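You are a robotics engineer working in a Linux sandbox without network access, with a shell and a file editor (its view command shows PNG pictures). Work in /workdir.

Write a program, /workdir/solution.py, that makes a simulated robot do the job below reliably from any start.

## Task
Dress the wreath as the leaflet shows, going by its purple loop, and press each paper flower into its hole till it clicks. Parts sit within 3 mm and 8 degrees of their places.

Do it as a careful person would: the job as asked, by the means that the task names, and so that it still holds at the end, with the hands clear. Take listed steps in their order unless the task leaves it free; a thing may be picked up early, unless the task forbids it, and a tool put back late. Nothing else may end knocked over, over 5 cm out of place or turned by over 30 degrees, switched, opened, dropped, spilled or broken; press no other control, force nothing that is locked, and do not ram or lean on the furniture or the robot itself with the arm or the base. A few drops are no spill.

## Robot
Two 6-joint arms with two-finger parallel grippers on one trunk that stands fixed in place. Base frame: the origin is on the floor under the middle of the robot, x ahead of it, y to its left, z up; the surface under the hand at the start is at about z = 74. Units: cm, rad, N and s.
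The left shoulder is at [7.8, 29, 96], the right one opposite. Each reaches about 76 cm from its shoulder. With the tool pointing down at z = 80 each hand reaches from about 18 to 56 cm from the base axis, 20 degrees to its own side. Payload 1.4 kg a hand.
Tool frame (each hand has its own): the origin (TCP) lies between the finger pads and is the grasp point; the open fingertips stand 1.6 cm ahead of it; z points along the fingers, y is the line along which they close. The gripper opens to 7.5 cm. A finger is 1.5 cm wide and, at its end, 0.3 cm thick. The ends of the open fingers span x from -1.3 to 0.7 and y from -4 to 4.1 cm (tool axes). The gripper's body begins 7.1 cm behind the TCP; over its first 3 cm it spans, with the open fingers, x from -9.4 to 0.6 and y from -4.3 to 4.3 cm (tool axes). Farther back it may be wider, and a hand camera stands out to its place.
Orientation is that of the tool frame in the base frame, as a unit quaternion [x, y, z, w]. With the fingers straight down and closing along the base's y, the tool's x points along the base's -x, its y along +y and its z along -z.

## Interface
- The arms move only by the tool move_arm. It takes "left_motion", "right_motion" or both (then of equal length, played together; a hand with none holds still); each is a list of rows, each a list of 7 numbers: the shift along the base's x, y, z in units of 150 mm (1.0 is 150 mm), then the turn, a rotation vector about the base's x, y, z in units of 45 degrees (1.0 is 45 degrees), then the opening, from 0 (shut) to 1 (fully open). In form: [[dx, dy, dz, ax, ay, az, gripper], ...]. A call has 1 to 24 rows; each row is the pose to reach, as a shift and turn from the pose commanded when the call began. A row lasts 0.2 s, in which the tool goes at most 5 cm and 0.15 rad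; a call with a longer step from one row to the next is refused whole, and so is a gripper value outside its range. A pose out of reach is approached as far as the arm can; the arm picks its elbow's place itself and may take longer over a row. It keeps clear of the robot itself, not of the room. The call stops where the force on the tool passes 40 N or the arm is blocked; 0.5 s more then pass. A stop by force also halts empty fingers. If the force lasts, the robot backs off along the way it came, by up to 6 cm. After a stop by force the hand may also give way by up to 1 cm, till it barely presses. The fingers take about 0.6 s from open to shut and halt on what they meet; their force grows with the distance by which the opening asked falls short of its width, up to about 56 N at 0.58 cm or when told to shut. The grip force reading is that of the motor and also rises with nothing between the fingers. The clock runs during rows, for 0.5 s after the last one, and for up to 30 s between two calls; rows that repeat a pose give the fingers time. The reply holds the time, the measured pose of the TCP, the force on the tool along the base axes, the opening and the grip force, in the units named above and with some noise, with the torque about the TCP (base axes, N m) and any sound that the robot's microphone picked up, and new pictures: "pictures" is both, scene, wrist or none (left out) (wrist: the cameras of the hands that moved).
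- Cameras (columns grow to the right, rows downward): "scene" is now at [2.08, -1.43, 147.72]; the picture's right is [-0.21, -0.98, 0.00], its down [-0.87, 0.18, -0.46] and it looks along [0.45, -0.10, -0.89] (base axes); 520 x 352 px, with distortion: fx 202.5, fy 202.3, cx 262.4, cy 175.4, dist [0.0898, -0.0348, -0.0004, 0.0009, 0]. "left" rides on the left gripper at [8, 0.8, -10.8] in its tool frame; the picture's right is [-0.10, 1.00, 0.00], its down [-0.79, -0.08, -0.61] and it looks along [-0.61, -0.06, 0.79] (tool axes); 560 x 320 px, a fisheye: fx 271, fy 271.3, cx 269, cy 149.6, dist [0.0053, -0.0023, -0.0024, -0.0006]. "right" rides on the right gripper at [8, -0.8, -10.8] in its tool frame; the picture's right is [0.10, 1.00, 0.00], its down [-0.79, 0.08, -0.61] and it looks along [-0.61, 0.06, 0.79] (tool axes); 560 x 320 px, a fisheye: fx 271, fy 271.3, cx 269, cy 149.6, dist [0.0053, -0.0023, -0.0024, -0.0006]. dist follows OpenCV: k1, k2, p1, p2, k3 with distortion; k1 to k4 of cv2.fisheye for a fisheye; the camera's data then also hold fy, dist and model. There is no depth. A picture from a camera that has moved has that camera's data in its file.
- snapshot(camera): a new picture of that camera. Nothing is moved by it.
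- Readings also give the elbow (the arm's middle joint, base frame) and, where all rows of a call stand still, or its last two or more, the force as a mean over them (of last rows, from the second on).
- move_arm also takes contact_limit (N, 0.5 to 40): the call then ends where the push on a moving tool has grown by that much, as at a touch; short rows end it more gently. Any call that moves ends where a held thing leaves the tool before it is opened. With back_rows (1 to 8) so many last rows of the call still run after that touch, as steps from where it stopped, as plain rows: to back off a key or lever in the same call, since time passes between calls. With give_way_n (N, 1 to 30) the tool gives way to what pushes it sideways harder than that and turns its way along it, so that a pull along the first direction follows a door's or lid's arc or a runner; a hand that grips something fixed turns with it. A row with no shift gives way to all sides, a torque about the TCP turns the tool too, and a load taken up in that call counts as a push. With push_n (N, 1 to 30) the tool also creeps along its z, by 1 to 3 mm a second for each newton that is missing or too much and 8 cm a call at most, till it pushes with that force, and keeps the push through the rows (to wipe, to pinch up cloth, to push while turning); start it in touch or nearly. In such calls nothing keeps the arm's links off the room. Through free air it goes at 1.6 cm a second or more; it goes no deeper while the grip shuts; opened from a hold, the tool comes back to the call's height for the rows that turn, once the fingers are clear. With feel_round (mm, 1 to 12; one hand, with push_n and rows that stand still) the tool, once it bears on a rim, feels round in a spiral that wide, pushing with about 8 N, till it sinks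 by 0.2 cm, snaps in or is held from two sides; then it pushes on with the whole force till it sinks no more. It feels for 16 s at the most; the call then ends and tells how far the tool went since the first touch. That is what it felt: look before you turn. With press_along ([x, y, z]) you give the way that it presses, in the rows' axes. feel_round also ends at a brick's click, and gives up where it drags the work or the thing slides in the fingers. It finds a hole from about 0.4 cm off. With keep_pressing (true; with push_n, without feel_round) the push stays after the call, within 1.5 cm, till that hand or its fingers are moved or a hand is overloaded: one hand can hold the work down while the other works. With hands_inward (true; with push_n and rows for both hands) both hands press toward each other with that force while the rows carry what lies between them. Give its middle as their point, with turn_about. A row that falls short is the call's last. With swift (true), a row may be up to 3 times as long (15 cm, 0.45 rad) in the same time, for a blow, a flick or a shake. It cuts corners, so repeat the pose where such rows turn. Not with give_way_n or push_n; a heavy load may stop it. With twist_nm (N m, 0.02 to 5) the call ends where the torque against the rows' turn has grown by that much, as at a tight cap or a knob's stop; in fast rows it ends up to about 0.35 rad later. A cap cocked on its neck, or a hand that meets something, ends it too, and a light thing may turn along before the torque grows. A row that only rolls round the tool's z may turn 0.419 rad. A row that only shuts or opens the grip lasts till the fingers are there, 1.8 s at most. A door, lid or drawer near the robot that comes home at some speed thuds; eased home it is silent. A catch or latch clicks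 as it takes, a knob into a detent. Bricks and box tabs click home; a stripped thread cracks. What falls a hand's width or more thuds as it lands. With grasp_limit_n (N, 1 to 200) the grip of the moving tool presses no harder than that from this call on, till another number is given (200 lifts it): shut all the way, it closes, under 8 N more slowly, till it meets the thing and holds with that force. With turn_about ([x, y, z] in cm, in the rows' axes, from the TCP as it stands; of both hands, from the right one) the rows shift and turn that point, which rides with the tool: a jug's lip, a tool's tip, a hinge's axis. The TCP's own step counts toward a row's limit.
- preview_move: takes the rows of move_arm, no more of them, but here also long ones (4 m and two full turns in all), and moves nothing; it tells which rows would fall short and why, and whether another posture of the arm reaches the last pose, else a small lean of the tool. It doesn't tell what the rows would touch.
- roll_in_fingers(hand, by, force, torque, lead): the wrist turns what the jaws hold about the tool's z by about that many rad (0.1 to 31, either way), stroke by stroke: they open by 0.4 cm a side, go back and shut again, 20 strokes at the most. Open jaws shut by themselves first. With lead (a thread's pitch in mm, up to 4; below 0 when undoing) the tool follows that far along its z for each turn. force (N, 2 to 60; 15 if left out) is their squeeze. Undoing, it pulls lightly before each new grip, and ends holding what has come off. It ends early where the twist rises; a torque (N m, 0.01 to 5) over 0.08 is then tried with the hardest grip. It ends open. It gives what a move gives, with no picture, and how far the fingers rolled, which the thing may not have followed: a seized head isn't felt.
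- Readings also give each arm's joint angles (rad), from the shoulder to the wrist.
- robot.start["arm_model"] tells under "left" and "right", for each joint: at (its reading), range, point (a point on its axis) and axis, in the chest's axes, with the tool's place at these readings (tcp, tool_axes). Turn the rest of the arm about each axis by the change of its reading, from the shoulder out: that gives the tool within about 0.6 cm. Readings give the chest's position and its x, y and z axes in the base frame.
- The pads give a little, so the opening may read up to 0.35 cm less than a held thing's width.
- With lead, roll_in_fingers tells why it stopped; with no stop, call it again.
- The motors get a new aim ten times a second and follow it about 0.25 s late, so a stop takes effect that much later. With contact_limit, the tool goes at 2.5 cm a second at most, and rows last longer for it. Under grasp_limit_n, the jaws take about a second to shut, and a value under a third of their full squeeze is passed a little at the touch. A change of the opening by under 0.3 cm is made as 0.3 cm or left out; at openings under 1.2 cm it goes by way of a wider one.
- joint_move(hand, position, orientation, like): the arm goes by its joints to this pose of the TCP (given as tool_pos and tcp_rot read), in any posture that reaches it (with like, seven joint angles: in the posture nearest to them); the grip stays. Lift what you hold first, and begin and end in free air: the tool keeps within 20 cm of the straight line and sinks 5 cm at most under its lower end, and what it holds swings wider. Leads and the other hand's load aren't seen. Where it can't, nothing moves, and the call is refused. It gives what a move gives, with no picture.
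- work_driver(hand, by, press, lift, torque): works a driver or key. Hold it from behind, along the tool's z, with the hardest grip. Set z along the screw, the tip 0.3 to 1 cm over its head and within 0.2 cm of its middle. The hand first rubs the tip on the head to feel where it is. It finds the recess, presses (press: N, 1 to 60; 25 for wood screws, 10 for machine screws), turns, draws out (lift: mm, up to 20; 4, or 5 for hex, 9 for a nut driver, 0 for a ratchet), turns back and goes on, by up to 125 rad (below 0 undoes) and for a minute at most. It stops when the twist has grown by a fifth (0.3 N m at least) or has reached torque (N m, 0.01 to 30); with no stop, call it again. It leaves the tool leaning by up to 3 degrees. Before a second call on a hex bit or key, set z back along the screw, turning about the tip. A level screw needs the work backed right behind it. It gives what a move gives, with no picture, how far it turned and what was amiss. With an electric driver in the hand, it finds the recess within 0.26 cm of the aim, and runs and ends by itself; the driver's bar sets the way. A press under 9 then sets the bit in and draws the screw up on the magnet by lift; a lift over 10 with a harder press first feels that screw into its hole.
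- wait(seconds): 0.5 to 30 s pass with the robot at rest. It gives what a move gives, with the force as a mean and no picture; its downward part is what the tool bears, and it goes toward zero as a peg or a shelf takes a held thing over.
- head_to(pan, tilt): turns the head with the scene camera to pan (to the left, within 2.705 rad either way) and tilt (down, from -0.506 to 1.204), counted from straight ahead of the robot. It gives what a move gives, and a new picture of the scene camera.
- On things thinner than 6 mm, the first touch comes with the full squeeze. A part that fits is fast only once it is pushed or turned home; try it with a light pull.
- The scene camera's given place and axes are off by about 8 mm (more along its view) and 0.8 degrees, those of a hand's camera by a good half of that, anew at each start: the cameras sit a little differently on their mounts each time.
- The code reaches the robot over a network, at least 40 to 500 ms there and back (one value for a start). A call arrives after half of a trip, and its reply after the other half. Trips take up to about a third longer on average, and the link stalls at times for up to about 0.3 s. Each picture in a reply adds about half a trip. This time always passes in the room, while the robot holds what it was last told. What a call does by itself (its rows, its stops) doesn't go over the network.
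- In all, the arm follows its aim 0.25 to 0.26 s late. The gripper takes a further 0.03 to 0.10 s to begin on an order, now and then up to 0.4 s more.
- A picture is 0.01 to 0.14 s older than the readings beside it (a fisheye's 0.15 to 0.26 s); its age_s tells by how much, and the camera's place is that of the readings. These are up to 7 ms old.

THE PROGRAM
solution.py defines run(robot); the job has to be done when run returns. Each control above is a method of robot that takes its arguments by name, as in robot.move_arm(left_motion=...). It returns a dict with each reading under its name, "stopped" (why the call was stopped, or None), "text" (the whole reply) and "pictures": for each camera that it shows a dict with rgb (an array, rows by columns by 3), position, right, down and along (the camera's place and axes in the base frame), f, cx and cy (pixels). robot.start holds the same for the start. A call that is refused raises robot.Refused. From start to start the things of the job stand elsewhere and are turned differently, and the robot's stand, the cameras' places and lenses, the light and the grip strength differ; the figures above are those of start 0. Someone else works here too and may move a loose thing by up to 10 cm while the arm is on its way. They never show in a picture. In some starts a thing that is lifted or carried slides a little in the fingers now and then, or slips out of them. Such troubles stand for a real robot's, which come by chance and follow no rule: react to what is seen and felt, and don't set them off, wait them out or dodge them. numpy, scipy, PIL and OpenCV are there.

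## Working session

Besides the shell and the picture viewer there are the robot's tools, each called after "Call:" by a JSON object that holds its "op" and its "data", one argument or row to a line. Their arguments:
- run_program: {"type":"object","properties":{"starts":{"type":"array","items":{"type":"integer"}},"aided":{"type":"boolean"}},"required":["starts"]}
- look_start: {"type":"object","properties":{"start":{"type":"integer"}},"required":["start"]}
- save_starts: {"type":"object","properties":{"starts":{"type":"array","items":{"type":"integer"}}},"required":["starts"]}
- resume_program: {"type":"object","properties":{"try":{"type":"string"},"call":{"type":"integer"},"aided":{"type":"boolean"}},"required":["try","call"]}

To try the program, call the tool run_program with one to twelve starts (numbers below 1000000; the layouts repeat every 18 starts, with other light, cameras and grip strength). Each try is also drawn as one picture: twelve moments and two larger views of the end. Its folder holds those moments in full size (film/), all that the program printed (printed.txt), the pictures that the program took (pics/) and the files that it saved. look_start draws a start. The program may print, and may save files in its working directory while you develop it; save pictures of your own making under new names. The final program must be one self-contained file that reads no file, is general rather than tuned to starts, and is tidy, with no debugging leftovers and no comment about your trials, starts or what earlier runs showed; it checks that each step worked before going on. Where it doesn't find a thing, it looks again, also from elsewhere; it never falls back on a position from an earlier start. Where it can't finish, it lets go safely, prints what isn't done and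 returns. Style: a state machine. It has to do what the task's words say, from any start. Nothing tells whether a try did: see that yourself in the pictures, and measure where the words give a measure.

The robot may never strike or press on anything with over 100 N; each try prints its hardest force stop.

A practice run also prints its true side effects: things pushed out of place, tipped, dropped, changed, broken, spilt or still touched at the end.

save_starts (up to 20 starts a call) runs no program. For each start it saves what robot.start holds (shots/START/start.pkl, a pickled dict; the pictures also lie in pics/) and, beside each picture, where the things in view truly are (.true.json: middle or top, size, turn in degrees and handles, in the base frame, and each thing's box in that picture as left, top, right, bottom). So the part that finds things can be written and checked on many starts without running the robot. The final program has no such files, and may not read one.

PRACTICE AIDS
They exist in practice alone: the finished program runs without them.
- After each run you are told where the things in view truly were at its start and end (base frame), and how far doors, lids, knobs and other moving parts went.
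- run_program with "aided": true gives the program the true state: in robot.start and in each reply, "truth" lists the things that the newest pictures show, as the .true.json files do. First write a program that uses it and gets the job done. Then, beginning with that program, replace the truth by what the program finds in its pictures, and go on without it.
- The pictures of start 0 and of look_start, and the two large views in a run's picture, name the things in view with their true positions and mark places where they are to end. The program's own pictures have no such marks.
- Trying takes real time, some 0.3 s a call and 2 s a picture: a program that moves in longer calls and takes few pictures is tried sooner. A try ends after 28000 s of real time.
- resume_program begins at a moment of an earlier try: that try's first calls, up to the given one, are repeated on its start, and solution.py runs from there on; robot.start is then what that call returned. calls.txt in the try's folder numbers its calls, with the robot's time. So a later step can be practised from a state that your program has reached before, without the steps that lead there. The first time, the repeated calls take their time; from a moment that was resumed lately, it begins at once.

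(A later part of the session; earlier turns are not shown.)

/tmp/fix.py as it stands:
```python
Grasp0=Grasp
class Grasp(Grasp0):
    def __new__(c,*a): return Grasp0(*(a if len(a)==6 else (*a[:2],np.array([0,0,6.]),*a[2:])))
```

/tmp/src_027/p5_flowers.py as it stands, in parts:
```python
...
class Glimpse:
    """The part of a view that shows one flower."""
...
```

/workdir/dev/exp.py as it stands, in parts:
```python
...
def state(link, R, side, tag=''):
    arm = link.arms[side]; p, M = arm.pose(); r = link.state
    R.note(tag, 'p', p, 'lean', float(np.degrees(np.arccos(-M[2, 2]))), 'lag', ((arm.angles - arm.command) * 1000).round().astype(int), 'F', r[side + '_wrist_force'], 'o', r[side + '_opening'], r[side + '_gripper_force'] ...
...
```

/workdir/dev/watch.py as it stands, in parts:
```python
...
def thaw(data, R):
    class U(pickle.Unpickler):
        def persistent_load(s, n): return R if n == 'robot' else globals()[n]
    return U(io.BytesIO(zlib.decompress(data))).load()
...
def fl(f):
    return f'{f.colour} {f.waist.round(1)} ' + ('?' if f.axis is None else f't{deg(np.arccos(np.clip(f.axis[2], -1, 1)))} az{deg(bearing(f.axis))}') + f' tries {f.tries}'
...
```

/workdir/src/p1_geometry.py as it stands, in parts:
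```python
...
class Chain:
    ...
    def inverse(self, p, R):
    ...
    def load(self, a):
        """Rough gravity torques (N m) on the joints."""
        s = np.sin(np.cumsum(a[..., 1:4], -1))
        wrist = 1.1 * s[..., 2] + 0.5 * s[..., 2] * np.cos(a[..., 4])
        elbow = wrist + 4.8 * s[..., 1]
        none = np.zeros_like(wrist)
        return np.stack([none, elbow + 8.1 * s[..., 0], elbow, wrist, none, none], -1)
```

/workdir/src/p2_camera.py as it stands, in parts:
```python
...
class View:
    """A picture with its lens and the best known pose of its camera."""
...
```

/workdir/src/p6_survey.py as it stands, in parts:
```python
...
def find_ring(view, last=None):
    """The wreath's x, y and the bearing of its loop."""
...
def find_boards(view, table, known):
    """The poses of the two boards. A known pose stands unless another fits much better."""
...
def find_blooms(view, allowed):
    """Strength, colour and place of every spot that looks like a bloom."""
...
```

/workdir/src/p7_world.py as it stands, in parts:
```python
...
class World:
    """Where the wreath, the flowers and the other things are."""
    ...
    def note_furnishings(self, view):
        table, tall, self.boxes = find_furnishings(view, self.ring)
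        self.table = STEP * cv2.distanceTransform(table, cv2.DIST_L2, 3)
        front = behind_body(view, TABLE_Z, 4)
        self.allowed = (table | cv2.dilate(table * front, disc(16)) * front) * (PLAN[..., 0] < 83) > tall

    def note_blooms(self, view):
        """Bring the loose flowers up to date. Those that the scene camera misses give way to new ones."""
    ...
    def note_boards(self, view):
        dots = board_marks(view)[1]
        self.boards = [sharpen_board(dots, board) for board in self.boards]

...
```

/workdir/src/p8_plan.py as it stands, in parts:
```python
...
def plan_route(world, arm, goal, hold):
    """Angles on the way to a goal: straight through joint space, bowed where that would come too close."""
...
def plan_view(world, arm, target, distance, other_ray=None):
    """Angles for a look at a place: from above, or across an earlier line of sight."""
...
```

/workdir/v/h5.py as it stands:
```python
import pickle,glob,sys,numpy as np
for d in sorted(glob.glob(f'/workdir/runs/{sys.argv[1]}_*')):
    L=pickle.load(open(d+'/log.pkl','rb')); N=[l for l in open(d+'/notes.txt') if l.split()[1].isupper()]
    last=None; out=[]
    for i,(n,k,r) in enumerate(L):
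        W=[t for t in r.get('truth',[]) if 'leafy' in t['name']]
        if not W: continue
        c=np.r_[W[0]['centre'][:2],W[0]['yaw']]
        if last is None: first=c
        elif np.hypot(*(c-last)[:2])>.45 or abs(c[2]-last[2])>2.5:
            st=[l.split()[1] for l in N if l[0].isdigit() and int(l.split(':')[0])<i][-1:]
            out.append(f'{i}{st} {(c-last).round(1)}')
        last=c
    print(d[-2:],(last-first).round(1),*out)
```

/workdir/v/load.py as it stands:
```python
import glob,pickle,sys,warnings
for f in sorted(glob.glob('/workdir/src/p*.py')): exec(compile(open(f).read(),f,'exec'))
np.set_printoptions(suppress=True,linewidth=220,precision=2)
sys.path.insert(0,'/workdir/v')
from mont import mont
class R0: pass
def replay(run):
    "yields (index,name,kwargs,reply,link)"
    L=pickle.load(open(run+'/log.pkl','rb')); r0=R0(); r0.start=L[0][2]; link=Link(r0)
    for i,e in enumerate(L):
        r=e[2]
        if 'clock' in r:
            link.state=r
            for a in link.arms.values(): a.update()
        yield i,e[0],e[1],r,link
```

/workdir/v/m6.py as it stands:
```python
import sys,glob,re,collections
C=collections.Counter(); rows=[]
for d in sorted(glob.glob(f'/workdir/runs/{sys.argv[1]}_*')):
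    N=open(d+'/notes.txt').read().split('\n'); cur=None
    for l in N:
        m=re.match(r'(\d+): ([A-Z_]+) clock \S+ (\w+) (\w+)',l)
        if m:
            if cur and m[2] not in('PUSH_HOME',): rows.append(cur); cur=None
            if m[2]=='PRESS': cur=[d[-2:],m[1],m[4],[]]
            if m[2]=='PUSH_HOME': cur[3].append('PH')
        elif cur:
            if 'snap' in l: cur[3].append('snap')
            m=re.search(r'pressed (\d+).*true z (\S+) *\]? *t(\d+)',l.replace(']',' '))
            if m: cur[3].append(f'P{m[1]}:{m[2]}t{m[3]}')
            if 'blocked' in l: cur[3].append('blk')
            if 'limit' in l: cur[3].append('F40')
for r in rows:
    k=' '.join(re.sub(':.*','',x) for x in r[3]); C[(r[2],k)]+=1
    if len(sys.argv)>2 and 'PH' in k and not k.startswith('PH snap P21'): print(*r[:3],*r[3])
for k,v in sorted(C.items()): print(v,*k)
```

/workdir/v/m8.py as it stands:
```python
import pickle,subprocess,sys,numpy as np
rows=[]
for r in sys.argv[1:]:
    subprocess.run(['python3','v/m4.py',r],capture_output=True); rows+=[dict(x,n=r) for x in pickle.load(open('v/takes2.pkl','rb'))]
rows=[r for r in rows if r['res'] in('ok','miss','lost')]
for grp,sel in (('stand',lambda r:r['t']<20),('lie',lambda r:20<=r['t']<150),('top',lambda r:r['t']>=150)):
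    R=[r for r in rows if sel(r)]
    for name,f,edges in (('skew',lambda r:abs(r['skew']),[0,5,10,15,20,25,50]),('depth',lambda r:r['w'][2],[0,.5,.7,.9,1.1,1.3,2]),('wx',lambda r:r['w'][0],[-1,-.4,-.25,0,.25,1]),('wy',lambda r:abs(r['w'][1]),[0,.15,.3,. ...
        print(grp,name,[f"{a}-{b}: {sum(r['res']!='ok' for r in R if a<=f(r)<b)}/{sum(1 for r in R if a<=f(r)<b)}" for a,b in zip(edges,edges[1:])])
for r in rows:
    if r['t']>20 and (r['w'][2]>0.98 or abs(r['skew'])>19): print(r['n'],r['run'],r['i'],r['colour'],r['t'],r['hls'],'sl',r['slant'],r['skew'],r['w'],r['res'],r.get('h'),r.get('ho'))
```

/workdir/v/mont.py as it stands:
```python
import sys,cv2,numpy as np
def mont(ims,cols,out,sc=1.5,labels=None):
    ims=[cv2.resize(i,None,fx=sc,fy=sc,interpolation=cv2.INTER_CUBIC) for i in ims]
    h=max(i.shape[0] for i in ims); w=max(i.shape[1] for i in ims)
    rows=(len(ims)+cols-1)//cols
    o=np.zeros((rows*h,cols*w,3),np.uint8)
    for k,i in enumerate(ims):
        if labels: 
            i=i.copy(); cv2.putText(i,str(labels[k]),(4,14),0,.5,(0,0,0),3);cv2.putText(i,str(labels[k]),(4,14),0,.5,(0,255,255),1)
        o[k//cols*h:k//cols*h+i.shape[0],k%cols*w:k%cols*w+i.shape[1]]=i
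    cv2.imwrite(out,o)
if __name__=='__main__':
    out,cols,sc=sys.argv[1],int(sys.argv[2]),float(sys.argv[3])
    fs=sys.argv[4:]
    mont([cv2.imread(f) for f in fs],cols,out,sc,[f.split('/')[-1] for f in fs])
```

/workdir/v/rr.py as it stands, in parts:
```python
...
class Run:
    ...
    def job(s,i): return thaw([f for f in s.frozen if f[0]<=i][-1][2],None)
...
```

```bash
cd /workdir; cat v/rr.py; cat dev/watch.py; cat dev/mk.sh
```

```text
exec(open('/workdir/v/load.py').read())
for f in ('log','exp','watch'): exec(open(f'/workdir/dev/{f}.py').read())
exec(open('/tmp/fix.py').read())
class Run:
    def __init__(s,name):
        s.name=name; d='/workdir/runs/'+name; s.frozen=pickle.load(open(d+'/frozen.pkl','rb')); j=s.job(10**6); s.L=[]; s.meta={}
        s.arms=j.link.arms
        for i,n,k,r,link in replay(d):
            s.L.append((n,k,r)); s.meta[i]={sd:(a.angles.copy(),a.heading.copy(),a.opening) for sd,a in link.arms.items()}
    def job(s,i): return thaw([f for f in s.frozen if f[0]<=i][-1][2],None)
    def view(s,i):
        (c,p),=s.L[i][2]['pictures'].items()
        if c=='scene': v=View(p); v.position+=s.job(i).scene_shift; return v
        a=s.arms[c]; a.angles,a.heading,o=s.meta[i][c]; a.link.state=dict(a.link.state); a.link.state[c+'_opening']=o
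        return View(p,a)
    def truth(s,i): return s.L[i][2].get('truth',[])
def u8(x): return np.clip(x,0,255).astype(np.uint8)
def views(r):
    V=pickle.load(open(f'/workdir/runs/{r.name}/views.pkl','rb'))
    return [(i,n,*[Flower(**x) if isinstance(x,dict) else x for x in a]) for i,n,*a in V]
def nearest(r,i,p,name='head'):
    T=[t for t in r.truth(i) if name in t['name']]
    return min(T,key=lambda t:norm(np.array(t['centre'])-p)) if T else None


import io, copy, zlib
class _Pick(pickle.Pickler):
    def persistent_id(s, o):
        if isinstance(o, Logged): return 'robot'
        if isinstance(o, type) and o.__name__ in ('Job', 'Link', 'Arm', 'Chain', 'World', 'Flower', 'Glimpse', 'Grasp', 'Kind', 'View'): return o.__name__
def freeze(job):
    b = io.BytesIO(); st = job.link.state; job.link.state = {k: v for k, v in st.items() if k != 'pictures'}
    _Pick(b).dump(job); job.link.state = st
    return zlib.compress(b.getvalue(), 1)
def thaw(data, R):
    class U(pickle.Unpickler):
        def persistent_load(s, n): return R if n == 'robot' else globals()[n]
    return U(io.BytesIO(zlib.decompress(data))).load()
def hook(owner, name):
    def deco(f):
        old = owner[name] if isinstance(owner, dict) else getattr(owner, name)
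        new = lambda *a, **k: f(old, *a, **k)
        new.__name__ = name
        if isinstance(owner, dict): owner[name] = new
        else: setattr(owner, name, new)
    return deco
deg = lambda x: int(round(float(np.degrees(x))))
def fl(f):
    return f'{f.colour} {f.waist.round(1)} ' + ('?' if f.axis is None else f't{deg(np.arccos(np.clip(f.axis[2], -1, 1)))} az{deg(bearing(f.axis))}') + f' tries {f.tries}'
def hd(h): return f'waist {h.waist.round(2)} slant {deg(slant_of(h.axis))} skew {deg(np.arcsin(h.axis[1]))} tip {h.tip.round(2)}'
def tr(R, p):
    t = near(R, p)
    return 'truth none' if not t else f"truth {t['name'][:5]} {t['centre']} t{t['tilt']}"
def watch(R):
    R.views = []
    G = globals()
    @hook(Job, 'locate')
    def _(old, s):
        ok = old(s); f = s.flower
        c = f.waist if f.axis is None else f.tip + f.kind.height / 2 * f.axis
        R.note('   locate', ok, len(s.glimpses), fl(f), 'centre', c.round(1), tr(R, c)); return ok
    @hook(G, 'fit_flower')
    def _(old, *a):
        r = old(*a); R.note('   fit t', deg(np.arccos(r[1][2])), r[0], 'slip', r[2], 'like', float(r[3])); return r
    @hook(G, 'plan_grasp')
    def _(old, w, arm, f, *a, **k):
        g = old(w, arm, f, *a, **k); ax = f.axis @ g.R; c, r = balls(arm, arm.solve(g.p, g.R), g.p, g.R, g.opening); gap = w.distance(c) - r
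        R.note('   grasp', arm.side, 'cost', float(g.cost), 'head/lean/side', [deg(x) for x in g.numbers[:3]], g.numbers[3:], 'slant', deg(slant_of(ax)), 'skew', deg(np.arcsin(ax[1])), 'gap', float(gap.min()), gap.argmin()); return g
    @hook(G, 'plan_lay_down')
    def _(old, w, arm, h, *a):
        r = old(w, arm, h, *a); R.note('   lay', 0.0, r[0] + r[1] @ h.waist, 'tilt', deg(np.arccos((r[1] @ h.axis)[2])), 'az', deg(bearing(r[1] @ h.axis))); return r
    @hook(G, 'see_hold')
    def _(old, v, h):
        r = old(v, h); n = r[0] if isinstance(r, tuple) else r; p, M = v.arm.pose(); c = p + M @ (n.tip + n.kind.height / 2 * n.axis)
        R.note('   hold', hd(h), '->', hd(n), 'o', v.arm.opening, 'tilt', deg(np.arccos((M @ n.axis)[2])), c.round(1), tr(R, c)); return r
    @hook(G, 'locate_peg')
    def _(old, v, tip, axis, *a):
        r = old(v, tip, axis, *a); R.peg = (r[0] - landmarks(v, tip, axis)).ravel().round(1), round(float(r[1]), 2); return r
    @hook(G, 'see_peg')
    def _(old, v, h, **k):
        r = old(v, h, **k); R.views.append((len(R.log) - 1, 'peg', h.moved(np.zeros(6)), r and r.moved(np.zeros(6))))
        if not k or not r: p, M = v.arm.pose(); R.note('   peg', *R.peg, r and hd(r), r and f'tilt {deg(np.arccos((M @ r.axis)[2]))}', tr(R, p)[-4:])
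        return r
    @hook(G, 'see_contact')
    def _(old, v, h, hole):
        r = old(v, h, hole); p, M = v.arm.pose(); F = rot(2, bearing(hole - v.position)); R.views.append((len(R.log) - 1, 'contact', h.moved(np.zeros(6)), hole)); t = near(R, p)
        R.note('   contact', 'IN' if r[2] else 'out', 'spot', np.array(r[:2]), 'believed', (p + M @ h.tip - hole) @ F, 'level', float(hole[2] - RING_TOP), 'true z', t and round(t['centre'][2] - t['size'][2] / 2 - RING_TOP, 2), tr(R, p)[-4:]); return r
    @hook(Job, 'threaded')
    def _(old, s):
        r = old(s); p, M = s.arm.pose(); t = near(R, p)
        R.note('   threaded', bool(r), s.tip() - s.mouth, 'tilt', deg(np.arccos((M @ s.hold.axis)[2])), hd(s.hold), 'true z', t and round(t['centre'][2] - t['size'][2] / 2 - RING_TOP, 2), tr(R, p)[-4:]); return r
    @hook(Job, 'descend')
    def _(old, s):
        g = s.grasp; want = (s.flower.waist - g.p) @ g.R; loc = s.locate
        def locate():
            b = s.flower.waist; r = loc(); p, M = s.arm.pose()
            R.note('   lastlook', r, 'kin', (b - p) @ M - want, 'seen', (s.flower.waist - b) @ M, 'waist', (s.flower.waist - p) @ M, 'clear', float(s.glimpses[-1].clear[norm(Glimpse.SPOTS) < 2].mean()), 'elbow', float(s.arm.angles[2])); return r
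        s.locate = locate; r = old(s); del s.locate
        if not r: R.note('   descend failed', s.arm.pose()[0] - g.p, s.arm.reading('wrist_force'))
        return r
    @hook(G, 'shows_hole')
    def _(old, v, place):
        r = old(v, place); R.note('   shows_hole', r, float(on_plan(board_marks(v)[1], place[:2] + circle([0, 0.3, 0.6], 8)).max()), tr(R, place)); return r
    @hook(Arm, 'press')
    def _(old, s, point, forces, **k):
        r = old(s, point, forces, **k); f = max(forces)
        if f:
            F = s.reading('wrist_force'); s.look(); p, M = s.pose(); t = near(R, p)
            R.note('   pressed', float(f), 'lever', (s.jacobian(point)[2, 3:]).round(1), 'o', s.opening, 'true z', t and round(t['centre'][2] - t['size'][2] / 2 - RING_TOP, 2), tr(R, p)[-4:])
        return r
    @hook(G, 'fit_arm')
    def _(old, arm, sights, *a):
        r = old(arm, sights, *a); R.note('   calib', arm.side, len(sights), r[0], float(r[1]), np.degrees(arm.errors[:6]), arm.errors[6:9], arm.errors[13:]); return r
    @hook(G, 'locate_eyelet')
    def _(old, v, hole, tip, axis, reach):
        r = old(v, hole, tip, axis, reach)
        if reach > 1: R.note('   eyelet', r[0] - hole, float(r[1]))
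        return r
    @hook(World, 'stray_leaves')
    def _(old, s, v):
        r = old(s, v); W = near(R, np.zeros(3), 'leafy'); R.note('   stray', f'{r:.3f}', 'ring off', W and (s.ring - true_ring(W)) * [1, 1, 57.3]); return r
    @hook(G, 'plan_insertion')
    def _(old, w, arm, h, k):
        r = old(w, arm, h, k)
        if h.tries: R.note('   insertion', k, float(r[0]), 'heading', deg(r[1]), 'neighbours', (k - 1) % 15 in w.seated, (k + 1) % 15 in w.seated)
        return r
    @hook(Arm, 'land')
    def _(old, s, *a, **k):
        n = len(R.log); r = old(s, *a, **k); 
        if len(R.log) - n > 5: R.note('   land', len(R.log) - n, (r[3:5] * 1000).round(1))
        return r
    @hook(Link, 'call')
    def _(old, s, control, **k):
        r = old(s, control, **k); e = extra(r) if 'clock' in r else []
        if e or r.get('stopped'): R.note('   !!', control, r.get('stopped') or '', e)
        return r
def drive(R, job, state, until=None):
    R.frozen = []; t0 = time.process_time()
    try:
        for _ in range(600):
            name = state.__name__; R.frozen.append((len(R.log) - 1, name, freeze(job)))
            R.note(name.upper(), 'clock', job.link.state['clock'], job.arm.side, fl(job.flower) if job.flower else '', 'hole', job.hole, 'cpu', round(time.process_time() - t0))
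            state = state(); w = job.world
            if name == 'prepare': R.note('   pattern', w.pattern == "yellow pink white red blue yellow white pink yellow red pink yellow white blue red".split(), 'ring', w.ring, 'shift', job.scene_shift, 'order', job.order)
            if name == 'survey':
                R.note('   seated', len(w.seated), 'missing', w.missing(), 'ring', w.ring, 'boards', np.array(w.boards).ravel())
                T = [t for t in R.truth if 'head' in t['name']]; W = near(R, np.zeros(3), 'leafy')
                if W:
                    H = hole_places(true_ring(W))
                    for f in w.flowers:
                        if norm((np.array(near(R, f.waist)['centre']) - f.waist)[:2]) > 3: R.note('   ghost', fl(f))
                    for k in w.seated:
                        t = near(R, H[k])
                        if norm((np.array(t['centre']) - H[k])[:2]) > .35 or t['tilt'] > 6 or abs(t['centre'][2] - t['size'][2] / 2 - RING_TOP + PEG) > .2: R.note('   BAD SEAT', k, H[k], t)
            if state is None or (until and until(job, name)): break
        job.finish()
    except Exception: R.note(traceback.format_exc()); print(traceback.format_exc())
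    finally:
        R.note('END seated', len(job.world.seated), 'clock', job.link.state['clock']); R.save(); pickle.dump([(i, n, *[x.__dict__ if isinstance(x, Flower) else x for x in a]) for i, n, *a in R.views], open('views.pkl', 'wb')); pickle.dump(R.frozen, open('frozen.pkl', 'wb'))
def resume(R, run, call):
    i, name, data = [f for f in pickle.load(open(f'/workdir/runs/{run}/frozen.pkl', 'rb')) if f[0] == call][0]
    job = thaw(data, R); return job, getattr(job, name)
#!/bin/bash
cd /workdir; cat src/p*.py dev/log.py dev/exp.py dev/watch.py "$@" > solution.py; python3 -m py_compile solution.py
```

```bash
cd /workdir; cat src/p1_geometry.py src/p3_arm.py src/p4_wreath.py
```

```text
"""Dress a wreath with paper flowers as its leaflet shows.

The head's camera finds the wreath, its loop, the leaflet's pattern and the loose flowers, and each arm is calibrated
on the wreath's eyelets. For each flower the state machine in Job then goes

    survey -> inspect -> plan -> take -> carry -> approach -> thread -> press -> survey

with side ways for a flower that cannot be seen (sweep), a grip that does not suit the hole (lay_down), a wreath that
has been moved (find_wreath) and a flower that does not click in the grip (push_home). Only a click counts as done.

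Lengths are in cm and angles in rad, in the base frame unless another is named.
"""

import copy
import functools
import itertools
import re
from collections import namedtuple
from dataclasses import dataclass

import numpy as np
import cv2
from scipy.optimize import least_squares
from scipy.spatial.transform import Rotation

SIDES = ("left", "right")
UP = np.array([0.0, 0.0, 1.0])
RANDOM = np.random.default_rng(0)

# Sizes of the work, in cm.
TABLE_Z = 74.0
PLATE_BOTTOM, PLATE_TOP = 79.4, 87.3
RING_TOP = TABLE_Z + 1.9
RING_RADIUS = 10.8
HOLES = 15
EYELET_WIDTH = 1.3
PEG = 1.4
BOARD_TOP = TABLE_Z + 2.2
BOARD_HALF = np.array([13.5, 6.0])
BOARD_PITCH = 7.5

# Profiles are rows of height over the peg's tip and radius.
PEG_PROFILE = np.array([[0, 0.12], [0.15, 0.21], [0.35, 0.27], [1.0, 0.27]])
COLLAR_PROFILE = np.array([[1.47, 0.59], [1.75, 0.6]])
CALYX_PROFILE = np.array([[PEG, 0.45], [2.4, 0.93]])

# A kind of flower: its bloom as seen, the height and width of the bloom's widest ring, its whole height,
# and the tilts at which it comes to rest when it falls onto its peg and when it falls away from it.
Kind = namedtuple("Kind", "bloom waist width height lying sideways")
ROSE = Kind(np.array([[2.24, 0.94], [3.33, 1.72], [3.92, 1.75], [4.53, 0.72]]), 3.6, 3.8, 4.7, 1.1, 1.76)
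KINDS = {"red": ROSE, "white": ROSE,
         "pink": Kind(np.array([[2.53, 1.32], [3.03, 2.08], [3.88, 2.28], [4.9, 0.95]]), 3.5, 4.7, 5.0, 0.98, np.pi),
         "blue": Kind(np.array([[2.48, 1.49], [3.46, 2.17], [4.3, 2.04], [5.1, 1.03]]), 3.6, 4.5, 5.2, 0.98, np.pi),
         "yellow": Kind(np.array([[2.32, 1.57], [2.5, 1.72], [3.35, 1.46], [4.15, 0.76]]), 2.7, 3.8, 4.4, 0.91, 1.99)}

# Colours as their shares of red and blue, once the table's wood has been brought to WOOD.
WOOD = np.array([153.0, 125.0, 86.0])
TINTS = {"pink": (0.45, 0.33), "blue": (0.22, 0.45), "yellow": (0.50, 0.08), "red": (0.63, 0.20),
         "white": (0.335, 0.325), "purple": (0.33, 0.44), "green": (0.31, 0.21),
         "wood": (0.425, 0.235), "shaded wood": (0.49, 0.18), "shaded pink": (0.58, 0.31)}

# In the tool frame: the tips of the fully open fingers, and where the shut ones press.
FINGERTIPS = np.array([[0.3, -3.9, 1.65], [0.3, 3.9, 1.65]])
PRESSING_POINT = np.array([0.6, 0, 1.6])


# ---------------------------------------------------------------- geometry

def rot(axis, angle):
    """Rotation matrices about a coordinate axis (0, 1 or 2)."""
    angle = np.asarray(angle, float)
    i, j = (axis + 1) % 3, (axis + 2) % 3
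    R = np.zeros(angle.shape + (3, 3))
    R[..., axis, axis] = 1
    R[..., i, i] = R[..., j, j] = np.cos(angle)
    R[..., j, i] = np.sin(angle)
    R[..., i, j] = -np.sin(angle)
    return R


def turn(vector):
    return Rotation.from_rotvec(vector).as_matrix()


def apply(R, v):
    return (R @ np.asarray(v, float)[..., None])[..., 0]


def norm(v):
    return np.linalg.norm(v, axis=-1)


def unit(v):
    return v / np.maximum(norm(v), 1e-9)[..., None]


def wrap(angle):
    return (angle + np.pi) % (2 * np.pi) - np.pi


def bearing(v):
    return np.arctan2(v[..., 1], v[..., 0])


def grid(*axes):
    return [a.ravel() for a in np.meshgrid(*axes, indexing="ij")]


def lifted(xy, z):
    return np.concatenate([xy, np.broadcast_to(np.asarray(z, float)[..., None], xy.shape[:-1] + (1,))], -1)


def placed(pose, xy):
    """Points of a flat thing, for poses given as x, y and yaw."""
    return pose[..., None, :2] + xy @ rot(2, -pose[..., 2])[..., :2, :2]


def circle(radii, count):
    radius, angle = grid(radii, np.arange(count) * 2 * np.pi / count)
    return np.c_[radius * np.cos(angle), radius * np.sin(angle)]


def search(cost, low, high, count=1500):
    """The cheapest parameters between two bounds, and their cost. The cost takes a row for each candidate."""
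    low, high = np.array(low, float), np.array(high, float)
    x = RANDOM.uniform(low, high, (count, len(low)))
    for spread, kept in ((0.08, 30), (0.04, 15), (0.015, 8), (0.005, 4), (0.002, 2)):
        best = x[np.argsort(cost(x))[:kept]]
        x = np.repeat(best, 40, 0)
        x = np.vstack([best, np.clip(x + spread * (high - low) * RANDOM.normal(size=x.shape), low, high)])
    costs = cost(x)
    return x[costs.argmin()], costs.min()


def stance(heading, lean):
    """Tool axes with a level closing line. The fingers lean toward the heading; the camera trails."""
    return rot(2, heading) @ rot(1, np.pi - np.asarray(lean))


def hand_parts(opening):
    """Corners of the two fingers and of the palm, in the tool frame."""
    finger = np.array([[0.8, 0, 1.7], [0.8, 0.3, 1.7], [-0.5, 0, 1.7], [-0.5, 0.3, 1.7], [0.8, 1.7, -4], [0.8, 1.9, -7],
                       [0.8, 0, -7], [-7, 0, -5.5], [-7, 1.7, -5.5]]) + [0, opening / 2, 0]
    return [finger, finger * [1, -1, 1], np.stack(grid([-9.4, 0.8], [-5.5, 0, 5.5], [-11, -6.1]), -1)]


class Chain:
    """Closed-form kinematics of one arm, for arrays of poses.

    The six angles are: heading, shoulder, elbow and wrist pitch, wrist swing, roll."""

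    USED = [0, 1, 3, 4, 5, 6]

    def __init__(self, start, side):
        model = start["arm_model"][side]
        chest, axes = np.array(start["chest position"]), np.array(start["chest axes"]).T
        point = np.array(model["point"])[self.USED] @ axes.T + chest
        axis = np.array(model["axis"])[self.USED] @ axes.T
        R = Rotation.from_matrix(axes @ np.array(model["tool_axes"]).T).as_matrix()
        wrist = point[5] + axis[5] * ((point[4] - point[5]) @ axis[5])
        self.base = np.r_[point[0, :2], point[1, 2]]
        self.offset = norm(point[1] - self.base)
        self.tool = R.T @ (axes @ np.array(model["tcp"]) + chest - wrist)
        heading = bearing(wrist - self.base)
        plane = rot(2, heading)
        links = np.diff(np.vstack([point[1:4], wrist]), axis=0) @ plane
        self.lengths = np.hypot(links[:, 0], links[:, 2])
        upper, fore, _ = np.arctan2(links[:, 0], links[:, 2])
        pitch, swing, roll = self._wrist_angles(plane.T @ R)
        at = np.array([heading, upper, fore - upper, pitch - fore, swing, roll])
        own_axes = np.array([UP] + [plane[:, 1]] * 3 + [(plane @ rot(1, pitch))[:, 0], R[:, 2]])
        self.sign = np.sign((own_axes * axis).sum(1))
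        self.zero = at - self.sign * np.array(model["at"])[self.USED]
        self.limits = np.sort(np.array(model["range"])[self.USED] * self.sign[:, None] + self.zero[:, None])
        self.limits[2, 0] = 0.15  # a straight elbow is singular

    @staticmethod
    def _wrist_angles(M):
        return (np.arctan2(M[..., 0, 2], M[..., 2, 2]) % (2 * np.pi),
                -np.arcsin(np.clip(M[..., 1, 2], -1, 1)), np.arctan2(M[..., 1, 0], M[..., 1, 1]))

    def angles(self, readings):
        return np.array(readings)[self.USED] * self.sign + self.zero

    def joints(self, a):
        """Places of the elbow, the wrist's pitch joint and the wrist's centre."""
        pitch = np.cumsum(a[..., 1:4], -1)
        r = self.offset + np.cumsum(self.lengths * np.sin(pitch), -1)
        z = np.cumsum(self.lengths * np.cos(pitch), -1)
        return self.base + np.stack([r * np.cos(a[..., :1]), r * np.sin(a[..., :1]), z], -1)

    def forward(self, a):
        R = rot(2, a[..., 0]) @ rot(1, a[..., 1:4].sum(-1)) @ rot(0, a[..., 4]) @ rot(2, a[..., 5])
        return self.joints(a)[..., 2, :] + R @ self.tool, R

    def inverse(self, p, R):
        w = p - R @ self.tool - self.base
        heading = bearing(w)
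        pitch, swing, roll = self._wrist_angles(rot(2, -heading) @ R)
        l1, l2, l3 = self.lengths
        r = norm(w[..., :2]) - self.offset - l3 * np.sin(pitch)
        z = w[..., 2] - l3 * np.cos(pitch)
        elbow = np.arccos(np.clip((r * r + z * z - l1 * l1 - l2 * l2) / (2 * l1 * l2), -1, 1))
        upper = np.arctan2(r, z) - np.arctan2(l2 * np.sin(elbow), l1 + l2 * np.cos(elbow))
        return np.stack([heading, upper, elbow, pitch - upper - elbow, swing, roll], -1)

    def room(self, a):
        """Angle left to the nearest joint limit; negative out of reach."""
        return np.minimum(a - self.limits[:, 0], self.limits[:, 1] - a).min(-1)

    def load(self, a):
        """Rough gravity torques (N m) on the joints."""
        s = np.sin(np.cumsum(a[..., 1:4], -1))
        wrist = 1.1 * s[..., 2] + 0.5 * s[..., 2] * np.cos(a[..., 4])
        elbow = wrist + 4.8 * s[..., 1]
        none = np.zeros_like(wrist)
        return np.stack([none, elbow + 8.1 * s[..., 0], elbow, wrist, none, none], -1)


# ---------------------------------------------------------------- arms

class Arm:
    """One arm: calibrated kinematics, and motions that allow for the joints' friction."""

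    SAG = np.radians([0, 0.04, 0.25, 0.4, 0, 0])  # per N m
    PLAY = np.radians([0.12, 0.03, 0, 0, 0.1, 0.09])
    # Spread of what calibration finds: joint zeros, camera shift, camera turn, elbow sag, shift of the whole arm.
    SPREAD = np.r_[0.01, 0.007, 0.012, 0.05, 0.04, 0.04, [0.5] * 3, [0.01] * 3, 0.0012, [2.0] * 3]
    STIFFNESS = np.array([80, 80, 80, 10, 10, 10.0])  # N m per rad
    FULL_OPENING = 7.5

    def __init__(self, link, side):
        self.link, self.side = link, side
        self.chain = Chain(link.state, side)
        self.sense = 1 if side == "left" else -1
        self.errors = np.zeros(len(self.SPREAD))
        self.heading = np.zeros(6)  # the way in which each joint last moved
        self.landing = np.array([0, 0, 0, 0.017, 0.013, 0])  # how far short of their command the wrist joints stop
        self.failures = []  # angles at which something went wrong
        self.angles = self.command = self.chain.angles(self.reading("joint angles"))
        self.grip = min(1.0, self.opening / self.FULL_OPENING)
        p, R = self.chain.forward(self.angles)
        view = View(link.state["pictures"][side])
        self.mount = R.T @ (view.position - p), Rotation.from_matrix(R.T @ view.axes).as_matrix()

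    def reading(self, name):
        return self.link.state[f"{self.side}_{name}"]

    @property
    def opening(self):
        return self.reading("opening")

    def update(self):
        angles = self.chain.angles(self.reading("joint angles"))
        self.heading += np.clip((angles - self.angles) / 0.003, -2, 2) * (np.abs(angles - self.angles) > 0.0015)
        self.heading, self.angles = np.clip(self.heading, -1, 1), angles

    # True poses from read angles, and back.

    def _deviation(self, a, heading, errors):
        sag = self.SAG + np.array([0, 0, errors[12], 0, 0, 0])
        return errors[:6] + sag * (self.chain.load(a) - [0, 8, 5, 0, 0, 0]) - self.PLAY * heading

    def pose(self, a=None, heading=0.0, errors=None):
        if a is None:
            a, heading = self.angles, self.heading
        errors = self.errors if errors is None else errors
        p, R = self.chain.forward(a + self._deviation(a, heading, errors))
        return p + errors[13:], R

    def solve(self, p, R):
        a = self.chain.inverse(p - self.errors[13:], R)
        return a - self._deviation(a, 0.0, self.errors)

    def camera_mount(self, errors=None):
        errors = self.errors if errors is None else errors
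        return self.mount[0] + errors[6:9], turn(errors[9:12]) @ self.mount[1]

    def camera(self, a, heading=0.0, errors=None):
        p, R = self.pose(a, heading, errors)
        place, axes = self.camera_mount(errors)
        return p + R @ place, R @ axes

    # Motions.

    def _lead(self, a, way):
        """How far the command has to be ahead of joints that move this way."""
        load = self.chain.load(a)[1]
        friction = np.array([0.006, 0.005 + 0.0022 * abs(load), 0.017, 0.015, 0.014, 0.012])
        return friction * way - [0, 0.0007 * load - 0.003, 0.004, 0, 0, 0]

    def send(self, commands, rest=0, **options):
        """Play commanded joint angles as rows. False where the robot cut the motion short."""
        rows = [self.command]
        for a in commands:
            a = np.clip(a, self.chain.limits[:, 0] + 0.01, self.chain.limits[:, 1] - 0.01)
            p, R = self.chain.forward(np.linspace(rows[-1], a, 9))
            size = max(norm(np.diff(p, axis=0)).max() / 4.6,
                       Rotation.from_matrix(R[1:] @ R[:-1].transpose(0, 2, 1)).magnitude().max() / 0.14)
            rows.extend(np.linspace(rows[-1], a, max(1, int(np.ceil(8 * size))) + 1)[1:])
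        rows = np.array(rows[1:] + rows[-1:] * rest)
        for part in np.array_split(rows, -(-len(rows) // 24)):
            p0, R0 = self.chain.forward(self.command)
            p, R = self.chain.forward(part)
            motion = np.c_[(p - p0) / 15, Rotation.from_matrix(R @ R0.T).as_rotvec() / (np.pi / 4),
                           np.full(len(p), self.grip)]
            reply = self.link.call("move_arm", **{f"{self.side}_motion": motion.tolist()}, **options)
            self.command = part[-1]
            if reply["stopped"] or "out of reach" in reply["text"]:
                self.resume()
                return False
        return True

    def resume(self):
        """Give the robot an absolute pose, so that the commanded one is known again."""
        p, R = self.chain.forward(self.angles)
        self.command = self.angles
        self.link.call("joint_move", hand=self.side, position=p.tolist(),
                       orientation=Rotation.from_matrix(R).as_quat().tolist(), like=self.reading("joint angles"))

    def follow(self, path, rest=0, **options):
        """Lead the joints through these angles, one row each."""
        path = np.vstack([self.angles, path])
        way, commands = np.zeros(6), []
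        for i in range(1, len(path)):
            ahead = path[min(i + 2, len(path) - 1)] - path[max(0, min(i - 1, len(path) - 4))]
            way = np.where(np.abs(ahead) > 0.001, np.sign(ahead), way)
            if i == 1:
                commands.append(path[0] + self._lead(path[0], way))
            commands.append(path[i] + self._lead(path[i], way))
        return self.send(commands, rest, **options)

    def go(self, a, via=(), rest=0):
        """Through joint space, at full speed but for the last bit."""
        last = a - (via[-1] if len(via) else self.angles)
        return self.follow([*via, a - last * min(0.3, 0.03 / max(np.abs(last).max(), 1e-6)), a], rest)

    def line(self, p, R=None, step=1.0, rest=0, **options):
        """Move the tool along a straight line, by this much a row."""
        p0, R0 = self.pose(self.angles)
        R = R0 if R is None else R
        swing = Rotation.from_matrix(R @ R0.T).as_rotvec()
        t = np.linspace(0, 1, 2 + int(max(norm(p - p0), 20 * norm(swing)) / step))[1:, None]
        path = self.solve(p0 + t * (p - p0), turn(t * swing) @ R0)
        return self.chain.room(path).min() > -0.05 and self.follow(path, rest, **options)

    def jacobian(self, point, a=None):
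        """How a point of the tool moves with each joint, in cm per rad."""
        a = self.angles if a is None else a
        p, R = self.pose(a[..., None, :] + 1e-4 * np.eye(7, 6))
        moved = p + R @ point
        return np.swapaxes(moved[..., :6, :] - moved[..., 6:, :], -1, -2) / 1e-4

    def land(self, change, tolerance, tries=7):
        """Turn the two wrist joints exactly. They stick, so each try backs off and comes in anew."""
        goal = self.angles + change - self.PLAY * (self.heading - 1)
        bias = self.landing
        for _ in range(tries):
            off = np.abs(goal - self.angles) > tolerance
            off[[0, 1, 2, 5]] = False
            if not off.any():
                break
            rest = self.angles + self._lead(self.angles, 0)
            aim = np.where(off, goal + bias, rest)
            self.send([aim - 0.05 * off, aim - 0.05 * off, aim - 0.02 * off, aim - 0.008 * off, aim], rest=1)
            bias += 0.4 * off * np.clip(goal - self.angles, -0.008, 0.008)
        return goal - self.angles

    def dip(self, angle, rest=0):
        """Turn the shoulder alone."""
        way = np.sign(angle) * np.eye(6)[1]
        return self.send(self.angles + self._lead(self.angles, way) + np.outer(np.linspace(0, abs(angle), 5), way), rest)

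    def pressing(self, a, point, force):
        """The command at which a point of the tool, which cannot move, pushes down with this force."""
        return a - force * self.jacobian(point, a)[..., 2, :] / 100 / self.STIFFNESS

    def press(self, point, forces, rest=0):
        return self.send([self.pressing(self.angles, point, force) for force in forces], rest)

    def set_grip(self, opening, rest=3, **options):
        self.grip = float(np.clip(opening / self.FULL_OPENING, 0, 1))
        return self.send([self.command], rest, **options)

    def look(self):
        return View(self.link.call("snapshot", camera=self.side)["pictures"][self.side], self)


class Link:
    """The robot's controls, with its latest readings and what it has heard."""

    def __init__(self, robot):
        self.robot, self.state = robot, robot.start
        self.clicks = 0
        self.arms = {side: Arm(self, side) for side in SIDES}

    def call(self, control, **arguments):
        try:
            reply = getattr(self.robot, control)(**arguments)
        except self.robot.Refused as refusal:
            return {"stopped": f"refused: {refusal}"}
        self.clicks += bool(re.search(r"heard:.*(snap|click)", reply["text"]))
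        if "clock" in reply:
            self.state = reply
            for arm in self.arms.values():
                arm.update()
        return reply


# ---------------------------------------------------------------- wreath and calibration

PITCH = 2 * np.pi / HOLES


def hole_places(ring):
    """The holes, clockwise from the loop, of a ring given as x, y and the loop's bearing."""
    a = ring[2] - PITCH * (np.arange(HOLES) + 0.5)
    return np.c_[ring[0] + RING_RADIUS * np.cos(a), ring[1] + RING_RADIUS * np.sin(a), np.full(HOLES, RING_TOP)]


def number_eyelets(view, loop):
    """Pixels and numbers of the eyelets in a view of most of the ring, wherever that lies."""
    pixels = find_eyelets(view)
    if len(pixels) < 7:
        return None
    P = view.on_level(pixels, RING_TOP)[:, :2]
    trios = P[np.array(list(itertools.combinations(range(len(P)), 3)))]
    chords = trios[:, 1:] - trios[:, :1]
    centres = trios[:, 0] + apply(np.linalg.pinv(chords), (chords ** 2).sum(-1) / 2)
    radii = norm(centres - trios[:, 0])
    misses = np.abs(norm(P - centres[:, None]) - radii[:, None])
    best = np.argmin(np.minimum(misses, 0.7).sum(1) + 99 * (np.abs(radii / RING_RADIUS - 1) > 0.2))
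    near = misses[best] < 0.9
    pixels, steps = pixels[near], (loop - bearing(P[near] - centres[best])) / PITCH - 0.5
    phase = np.angle(np.exp(2j * np.pi * steps).sum()) / (2 * np.pi)
    numbers = np.round(steps - phase).astype(int) % HOLES
    ring = np.r_[centres[best], loop - phase * PITCH]
    while len(numbers) >= 7:
        holes = hole_places(ring)[numbers] - view.position
        fit = least_squares(lambda x: (view.pixels((holes - x[:3]) @ turn(x[3:]) @ view.axes) - pixels).ravel(),
                            np.zeros(6), loss="soft_l1", f_scale=0.5)
        errors = norm(fit.fun.reshape(-1, 2))
        if errors.max() < 0.8:
            return pixels, numbers, ring
        pixels, numbers = np.delete(pixels, errors.argmax(), 0), np.delete(numbers, errors.argmax())
    return None


def find_fingertips(views):
    """Pixels of the two open fingertips: what stays grey while the background changes."""
    arm, view, zoom = views[0].arm, views[0], 4
    place, axes = arm.mount
    stack = np.array([v.rgb for v in views], np.float32)
    warmth = np.median((stack.max(-1) - stack[..., 2]) / (stack.max(-1) + 10), 0)
    tips = []
    for tip in FINGERTIPS:
        guess = view.pixels((tip - place) @ axes)
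        back = unit(view.pixels((tip - [0, 0, 1.5] - place) @ axes) - guess)
        x, y = (guess - 36).astype(int)
        crop = cv2.resize(warmth[y:y + 90, x:x + 72], None, fx=zoom, fy=zoom, interpolation=cv2.INTER_CUBIC)
        _, labels, stats, _ = cv2.connectedComponentsWithStats((crop < np.percentile(crop, [5, 60]).mean()).astype(np.uint8))
        finger = (np.argwhere(labels == 1 + stats[1:, 4].argmax())[:, ::-1] - 1.5) / zoom + [x, y]
        depth = finger @ back
        end = np.sort(depth)[8]
        middle = finger[depth < end + 4].mean(0)
        tips.append(middle + back * (end - middle @ back))
    return np.array(tips)


def fit_arm(arm, sights, tips=None):
    """Fit an arm's errors to sights of the ring: (view, pixels, numbers, ring as first seen).

    The ring may have been moved once between two of them. Gives its last pose and the misfit in pixels."""
    count = len(arm.SPREAD)
    usual = arm.chain.inverse(np.array([32.0, 20.0 * arm.sense, 92.0]), stance(0.0, 0.0))

    def misses(x, moved_at):
        errors, out = x[:count] * arm.SPREAD, []
        for i, (view, pixels, numbers, _) in enumerate(sights):
            position, axes = arm.camera(view.angles, view.heading, errors)
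            ring = x[count:count + 3] + (x[count + 3:] if i < moved_at else 0)
            miss = view.pixels((hole_places(ring)[numbers] - position) @ axes) - pixels
            out.append((miss - 0.8 * miss.mean(0)).ravel() / 0.3)
        if tips is not None:
            place, axes = arm.camera_mount(errors)
            out.append((sights[0][0].pixels((FINGERTIPS - place) @ axes) - tips).ravel() / 1.5)
        out.append((arm.pose(usual, 0.0, errors)[0] - arm.chain.forward(usual)[0]) / 0.6)  # the readings' own claim
        return np.concatenate(out + [x[:count], x[count + 3:] * [0.1, 0.1, 10]])

    def fit(moved_at):
        start = np.r_[arm.errors / arm.SPREAD, sights[-1][3], 0, 0, 0]
        return least_squares(misses, start, args=(moved_at,), max_nfev=15)

    best = fit(0)
    if np.mean(best.fun ** 2) > 1.5:
        best = min([best] + [fit(i) for i in range(1, len(sights))], key=lambda f: f.cost + 30 * f.x[-3:].any())
    arm.errors = best.x[:count] * arm.SPREAD
    return best.x[count:count + 3], np.sqrt(np.mean(best.fun ** 2))
```

```bash
cd /workdir; cat v/load.py; cat > v/x1.py <<'EOF'
exec(open('/workdir/v/rr.py').read())
import json, resource, faulthandler; faulthandler.enable()
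from PIL import Image
d='/workdir/runs/028_start181832/pics/'
def pic(n):
    j=json.load(open(d+n+'.json')); j['rgb']=np.array(Image.open(d+n+'.png').convert('RGB')); return j
fr=pickle.load(open('/workdir/runs/028_start948/frozen.pkl','rb')); job=thaw(fr[-1][2],None)
arm=job.link.arms['right']; arm.errors[:]=0
w=World(); v=View(pic('921_scene')); w.ring=find_ring(v); w.pattern=job.world.pattern; w.note_furnishings(v); w.boards=find_boards(v,w.table>0,[]); w.seated=set(range(12)); w.note_blooms(v)
print(w.ring,[fl(f) for f in w.flowers])
for b in find_blooms(v,w.allowed): print(b)
p=pic('924_right'); A=np.array([p['right'],p['down'],p['along']]).T; R=Rotation.from_matrix(A@arm.mount[1].T).as_matrix(); P=np.array(p['position'])-R@arm.mount[0]
arm.angles=arm.chain.inverse(P,R); arm.link.state['right_opening']=7.5
view=View(p,arm); w.note_blooms(view); w.note_boards(view); print([fl(f) for f in w.flowers])
f=[f for f in w.flowers if f.colour=='red'][0]
g=Glimpse(view,'red',f.waist,doubt=.2); print(g.good)
for i in range(20):
    a=plan_view(w,arm,f.waist,17,g.ray); r=plan_route(w,arm,a,None)
print(a,r.shape,resource.getrusage(0).ru_maxrss/1e3,'MB')
EOF
python3 v/x1.py
```

```text
import glob,pickle,sys,warnings
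for f in sorted(glob.glob('/workdir/src/p*.py')): exec(compile(open(f).read(),f,'exec'))
np.set_printoptions(suppress=True,linewidth=220,precision=2)
sys.path.insert(0,'/workdir/v')
from mont import mont
class R0: pass
def replay(run):
    "yields (index,name,kwargs,reply,link)"
    L=pickle.load(open(run+'/log.pkl','rb')); r0=R0(); r0.start=L[0][2]; link=Link(r0)
    for i,e in enumerate(L):
        r=e[2]
        if 'clock' in r:
            link.state=r
            for a in link.arms.values(): a.update()
        yield i,e[0],e[1],r,link
[40.78 -4.06  0.02] ['red [ 65.5 -67.8  76.8] ? tries 0', 'white [ 61.  -38.   76.8] ? tries 0', 'blue [ 59.2 -27.2  76.8] ? tries 0']
(np.float32(0.76916313), 'blue', array([ 38.5 , -14.75,  76.8 ]))
(np.float32(0.7447881), 'pink', array([38.25,  6.5 , 76.8 ]))
(np.float32(0.74245375), 'pink', array([30.5 , -4.25, 76.8 ]))
(np.float32(0.74081206), 'blue', array([ 59.25, -27.25,  76.8 ]))
(np.float32(0.73241556), 'pink', array([ 50.75, -10.5 ,  76.8 ]))
(np.float32(0.5893828), 'yellow', array([31.25,  0.5 , 76.8 ]))
(np.float32(0.5890565), 'red', array([34.25,  4.25, 76.8 ]))
(np.float32(0.5853472), 'red', array([ 43. , -15. ,  76.8]))
(np.float32(0.5275191), 'yellow', array([ 34.  , -12.25,  76.8 ]))
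(np.float32(0.4951409), 'yellow', array([42.5,  7. , 76.8]))
(np.float32(0.48465315), 'red', array([ 65.5 , -67.75,  76.8 ]))
(np.float32(0.47335547), 'yellow', array([52.  , -6.25, 76.8 ]))
(np.float32(0.38825366), 'red', array([ 20.25, -33.75,  76.8 ]))
(np.float32(0.37101936), 'white', array([31.5 , -8.75, 76.8 ]))
(np.float32(0.3275529), 'white', array([ 47.25, -13.5 ,  76.8 ]))
(np.float32(0.3180222), 'white', array([ 61. , -38. ,  76.8]))
['red [ 65.5 -67.8  76.8] ? tries 0', 'white [ 61.  -38.   76.8] ? tries 0', 'blue [ 59.2 -27.2  76.8] ? tries 0']
False
[-0.56  1.05  0.84  0.39 -0.26 -1.59] (4, 6) 311.824 MB
```

```bash
cd /workdir; mkdir -p /tmp/rp; cat > v/x2.py <<'EOF'
import pickle, sys, resource, time, os, faulthandler; faulthandler.enable()
import numpy as np
d='/workdir/runs/'+sys.argv[1]; L=pickle.load(open(d+'/log.pkl','rb')); os.chdir('/tmp/rp')
print('loaded', resource.getrusage(0).ru_maxrss/1e3, flush=True)
class Refused(Exception): pass
class Fake:
    def __init__(s): s.start=L[0][2]; s.Refused=Refused; s.i=0; s.t=time.process_time(); s.worst=0
    def __getattr__(s,n):
        def f(**k):
            s.i+=1; name,kk,r=L[s.i]; dt=time.process_time()-s.t; s.t=time.process_time()
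            if name!=n: print('diverged',s.i,name,n,flush=True); os._exit(0)
            if dt>s.worst or s.i%100==0: s.worst=max(dt,s.worst); print(s.i,n,round(dt,1),round(s.t),resource.getrusage(0).ru_maxrss/1e3,flush=True)
            return r
        return f
G={'__name__':'solution'}; exec(open(d+'/solution.py').read(),G); G['run'](Fake())
print('end',resource.getrusage(0).ru_maxrss/1e3)
EOF
timeout 500 python3 v/x2.py 028_start948 2>&1 | tail -n 30 | cut -c1-200
```

```text
loaded 190.828
1 joint_move 0.0 1 276.436
8 head_to 0.3 1 325.084
10 move_arm 0.4 1 342.632
34 snapshot 0.9 2 367.324
51 move_arm 2.1 5 460.832
61 snapshot 7.0 13 460.832
100 move_arm 0.0 34 460.832
124 move_arm 7.1 44 460.832
200 snapshot 0.0 67 460.832
300 move_arm 0.0 97 460.832
400 move_arm 0.0 132 460.832
412 move_arm 8.0 142 460.832
500 move_arm 0.0 186 460.832
600 joint_move 0.0 251 460.832
700 joint_move 0.0 293 460.832
800 snapshot 0.0 330 461.244
832 move_arm 8.4 365 461.832
Every flower has clicked into its hole.
end 461.832
```

```bash
cd /workdir; sed -n 975,1015p runs/028_start16933/notes.txt | cut -c1-230; grep -l "leant" runs/*/notes.txt; grep -h "leant" runs/*/notes.txt | sed -E 's/.*\[//; s/[0-9]+ N/N/' | sort | uniq -c
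```

```text
runs/028_start16933/notes.txt
      6 'the right forearm leant on something, up to N']
```

```bash
cd /workdir; python3 v/m6.py 028 2>&1 | tail -n 12 | cut -c1-220; python3 v/m5.py 028 2>&1 | tail -n 20 | cut -c1-220; python3 v/m9.py 028 2>&1 | tail -n 20 | cut -c1-220; python3 v/m8.py 028 2>&1 | tail -n 20 | cut -c1-220;  python3 v/h5.py 028 2>&1 | tail -n 14 | cut -c1-200
```

```text
Traceback (most recent call last):
  File "/workdir/v/m6.py", line 4, in <module>
    N=open(d+'/notes.txt').read().split('\n'); cur=None
      ~~~~^^^^^^^^^^^^^^^^
FileNotFoundError: [Errno 2] No such file or directory: '/workdir/runs/028_start181832/notes.txt'
/workdir/v/m5.py:18: SyntaxWarning: invalid escape sequence '\d'
  print(d[-2:],i,sd,[f for f in fr if f[0]<i][-1][1],'row',row+1,'/',len(m),'gaps',g.min(1)[max(0,row-2):row+2].round(2),'end',g[-1].min().round(2),'ball',g[row].argmin(),c[row,g[row].argmin()].round(1),re.findall('short
Traceback (most recent call last):
  File "/workdir/v/m5.py", line 4, in <module>
    N=open(d+'/notes.txt').read()
      ~~~~^^^^^^^^^^^^^^^^
FileNotFoundError: [Errno 2] No such file or directory: '/workdir/runs/028_start181832/notes.txt'
Traceback (most recent call last):
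  File "/workdir/v/m9.py", line 4, in <module>
    L=pickle.load(open(d+'/log.pkl','rb')); fr=pickle.load(open(d+'/frozen.pkl','rb')); J=thaw(fr[-1][2],None)
                  ~~~~^^^^^^^^^^^^^^^^^^^
FileNotFoundError: [Errno 2] No such file or directory: '/workdir/runs/028_start181832/log.pkl'
028 start81 665 pink 56 -122, -20, 16 sl 39 24 [ 0.08 -0.32  0.88] miss None None
028 start81 854 red 63 -35, 32, 40 sl 28 -23 [ 0.05 -0.36  1.36] miss None None
028 start81 889 red 63 -68, 52, 12 sl 111 -11 [-0.19  0.14  1.05] ok [-0.08  0.05  1.22] 3.56
028 start82 443 red 63 102, -18, -9 sl 38 23 [-0.09  0.21  0.7 ] ok [-0.05 -0.01  0.77] 3.34
028 start82 614 white 63 -132, -1, 32 sl 32 -23 [-0.14 -0.38  1.15] ok [-0.18  0.02  1.19] 3.56
028 start83 301 white 63 112, -21, -11 sl 39 8 [0.09 0.21 1.02] ok [ 0.24 -0.    1.11] 3.59
028 start83 783 pink 56 -46, 44, 20 sl 86 -18 [-0.09 -0.1   1.35] ok [-0.17 -0.05  1.37] 4.54
028 start83 853 white 63 -101, -16, 13 sl 37 -24 [-0.29 -0.35  1.02] ok [-0.43  0.02  0.96] 3.54
028 start83 907 red 63 128, -31, -21 sl 38 -23 [-0.08  0.27  1.03] miss None None
028 start85 348 yellow 114 61, -24, -14 sl 90 2 [-0.22  0.24  1.11] ok [-0.09  0.    1.23] 3.61
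028 start85 664 white 101 -63, 33, -5 sl -69 -13 [ 0.01 -0.09  1.1 ] ok [-0.55  0.01  0.63] 3.53
028 start85 843 red 63 -25, -32, -34 sl -51 26 [-0.24  0.04  1.42] ok [-0.22 -0.    1.42] 3.48
028 start86 366 yellow 147 -36, 43, -16 sl -103 7 [0.09 0.38 1.19] ok [ 0.48 -0.01  1.4 ] 2.79
028 start87 82 yellow 52 -46, -6, -7 sl 38 22 [-0.3  -0.35  0.77] ok [-0.41 -0.02  0.66] 3.53
028 start87 897 white 63 100, -32, -24 sl 37 -21 [-0.15  0.42  1.02] miss None None
028 start87 921 white 63 -82, 41, 22 sl 92 -16 [-0.1  -0.5   1.32] lost None None
028 start87 944 white 63 -70, 43, 18 sl 95 -19 [ 0.06 -0.49  1.07] ok [ 0.26 -0.02  1.26] 3.53
028 start88 241 yellow 52 44, 2, -25 sl -40 7 [0.08 0.17 1.08] ok [ 0.01 -0.    1.21] 3.64
028 start88 270 yellow 52 174, -20, -1 sl 32 3 [-0.47  0.08  1.1 ] miss None None
028 start88 299 yellow 52 139, -10, -11 sl 32 21 [ 0.21 -0.01  0.9 ] ok [0.02 0.05 0.79] 3.6
05 [ 1.   0.5 -3. ] 939['THREAD'] [ 0.5  0.5 -2. ]
87 [ 0.  -0.1  0. ]
25 [0.1 0.  1. ]
33 [ 1.2 -0.1 -1. ] 683['TAKE'] [ 0.4 -0.6 -3. ] 976['TAKE'] [0.5 0.4 2. ]
Traceback (most recent call last):
  File "/workdir/v/h5.py", line 3, in <module>
    L=pickle.load(open(d+'/log.pkl','rb')); N=[l for l in open(d+'/notes.txt') if l.split()[1].isupper()]
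                  ~~~~^^^^^^^^^^^^^^^^^^^
FileNotFoundError: [Errno 2] No such file or directory: '/workdir/runs/028_start181832/log.pkl'
```

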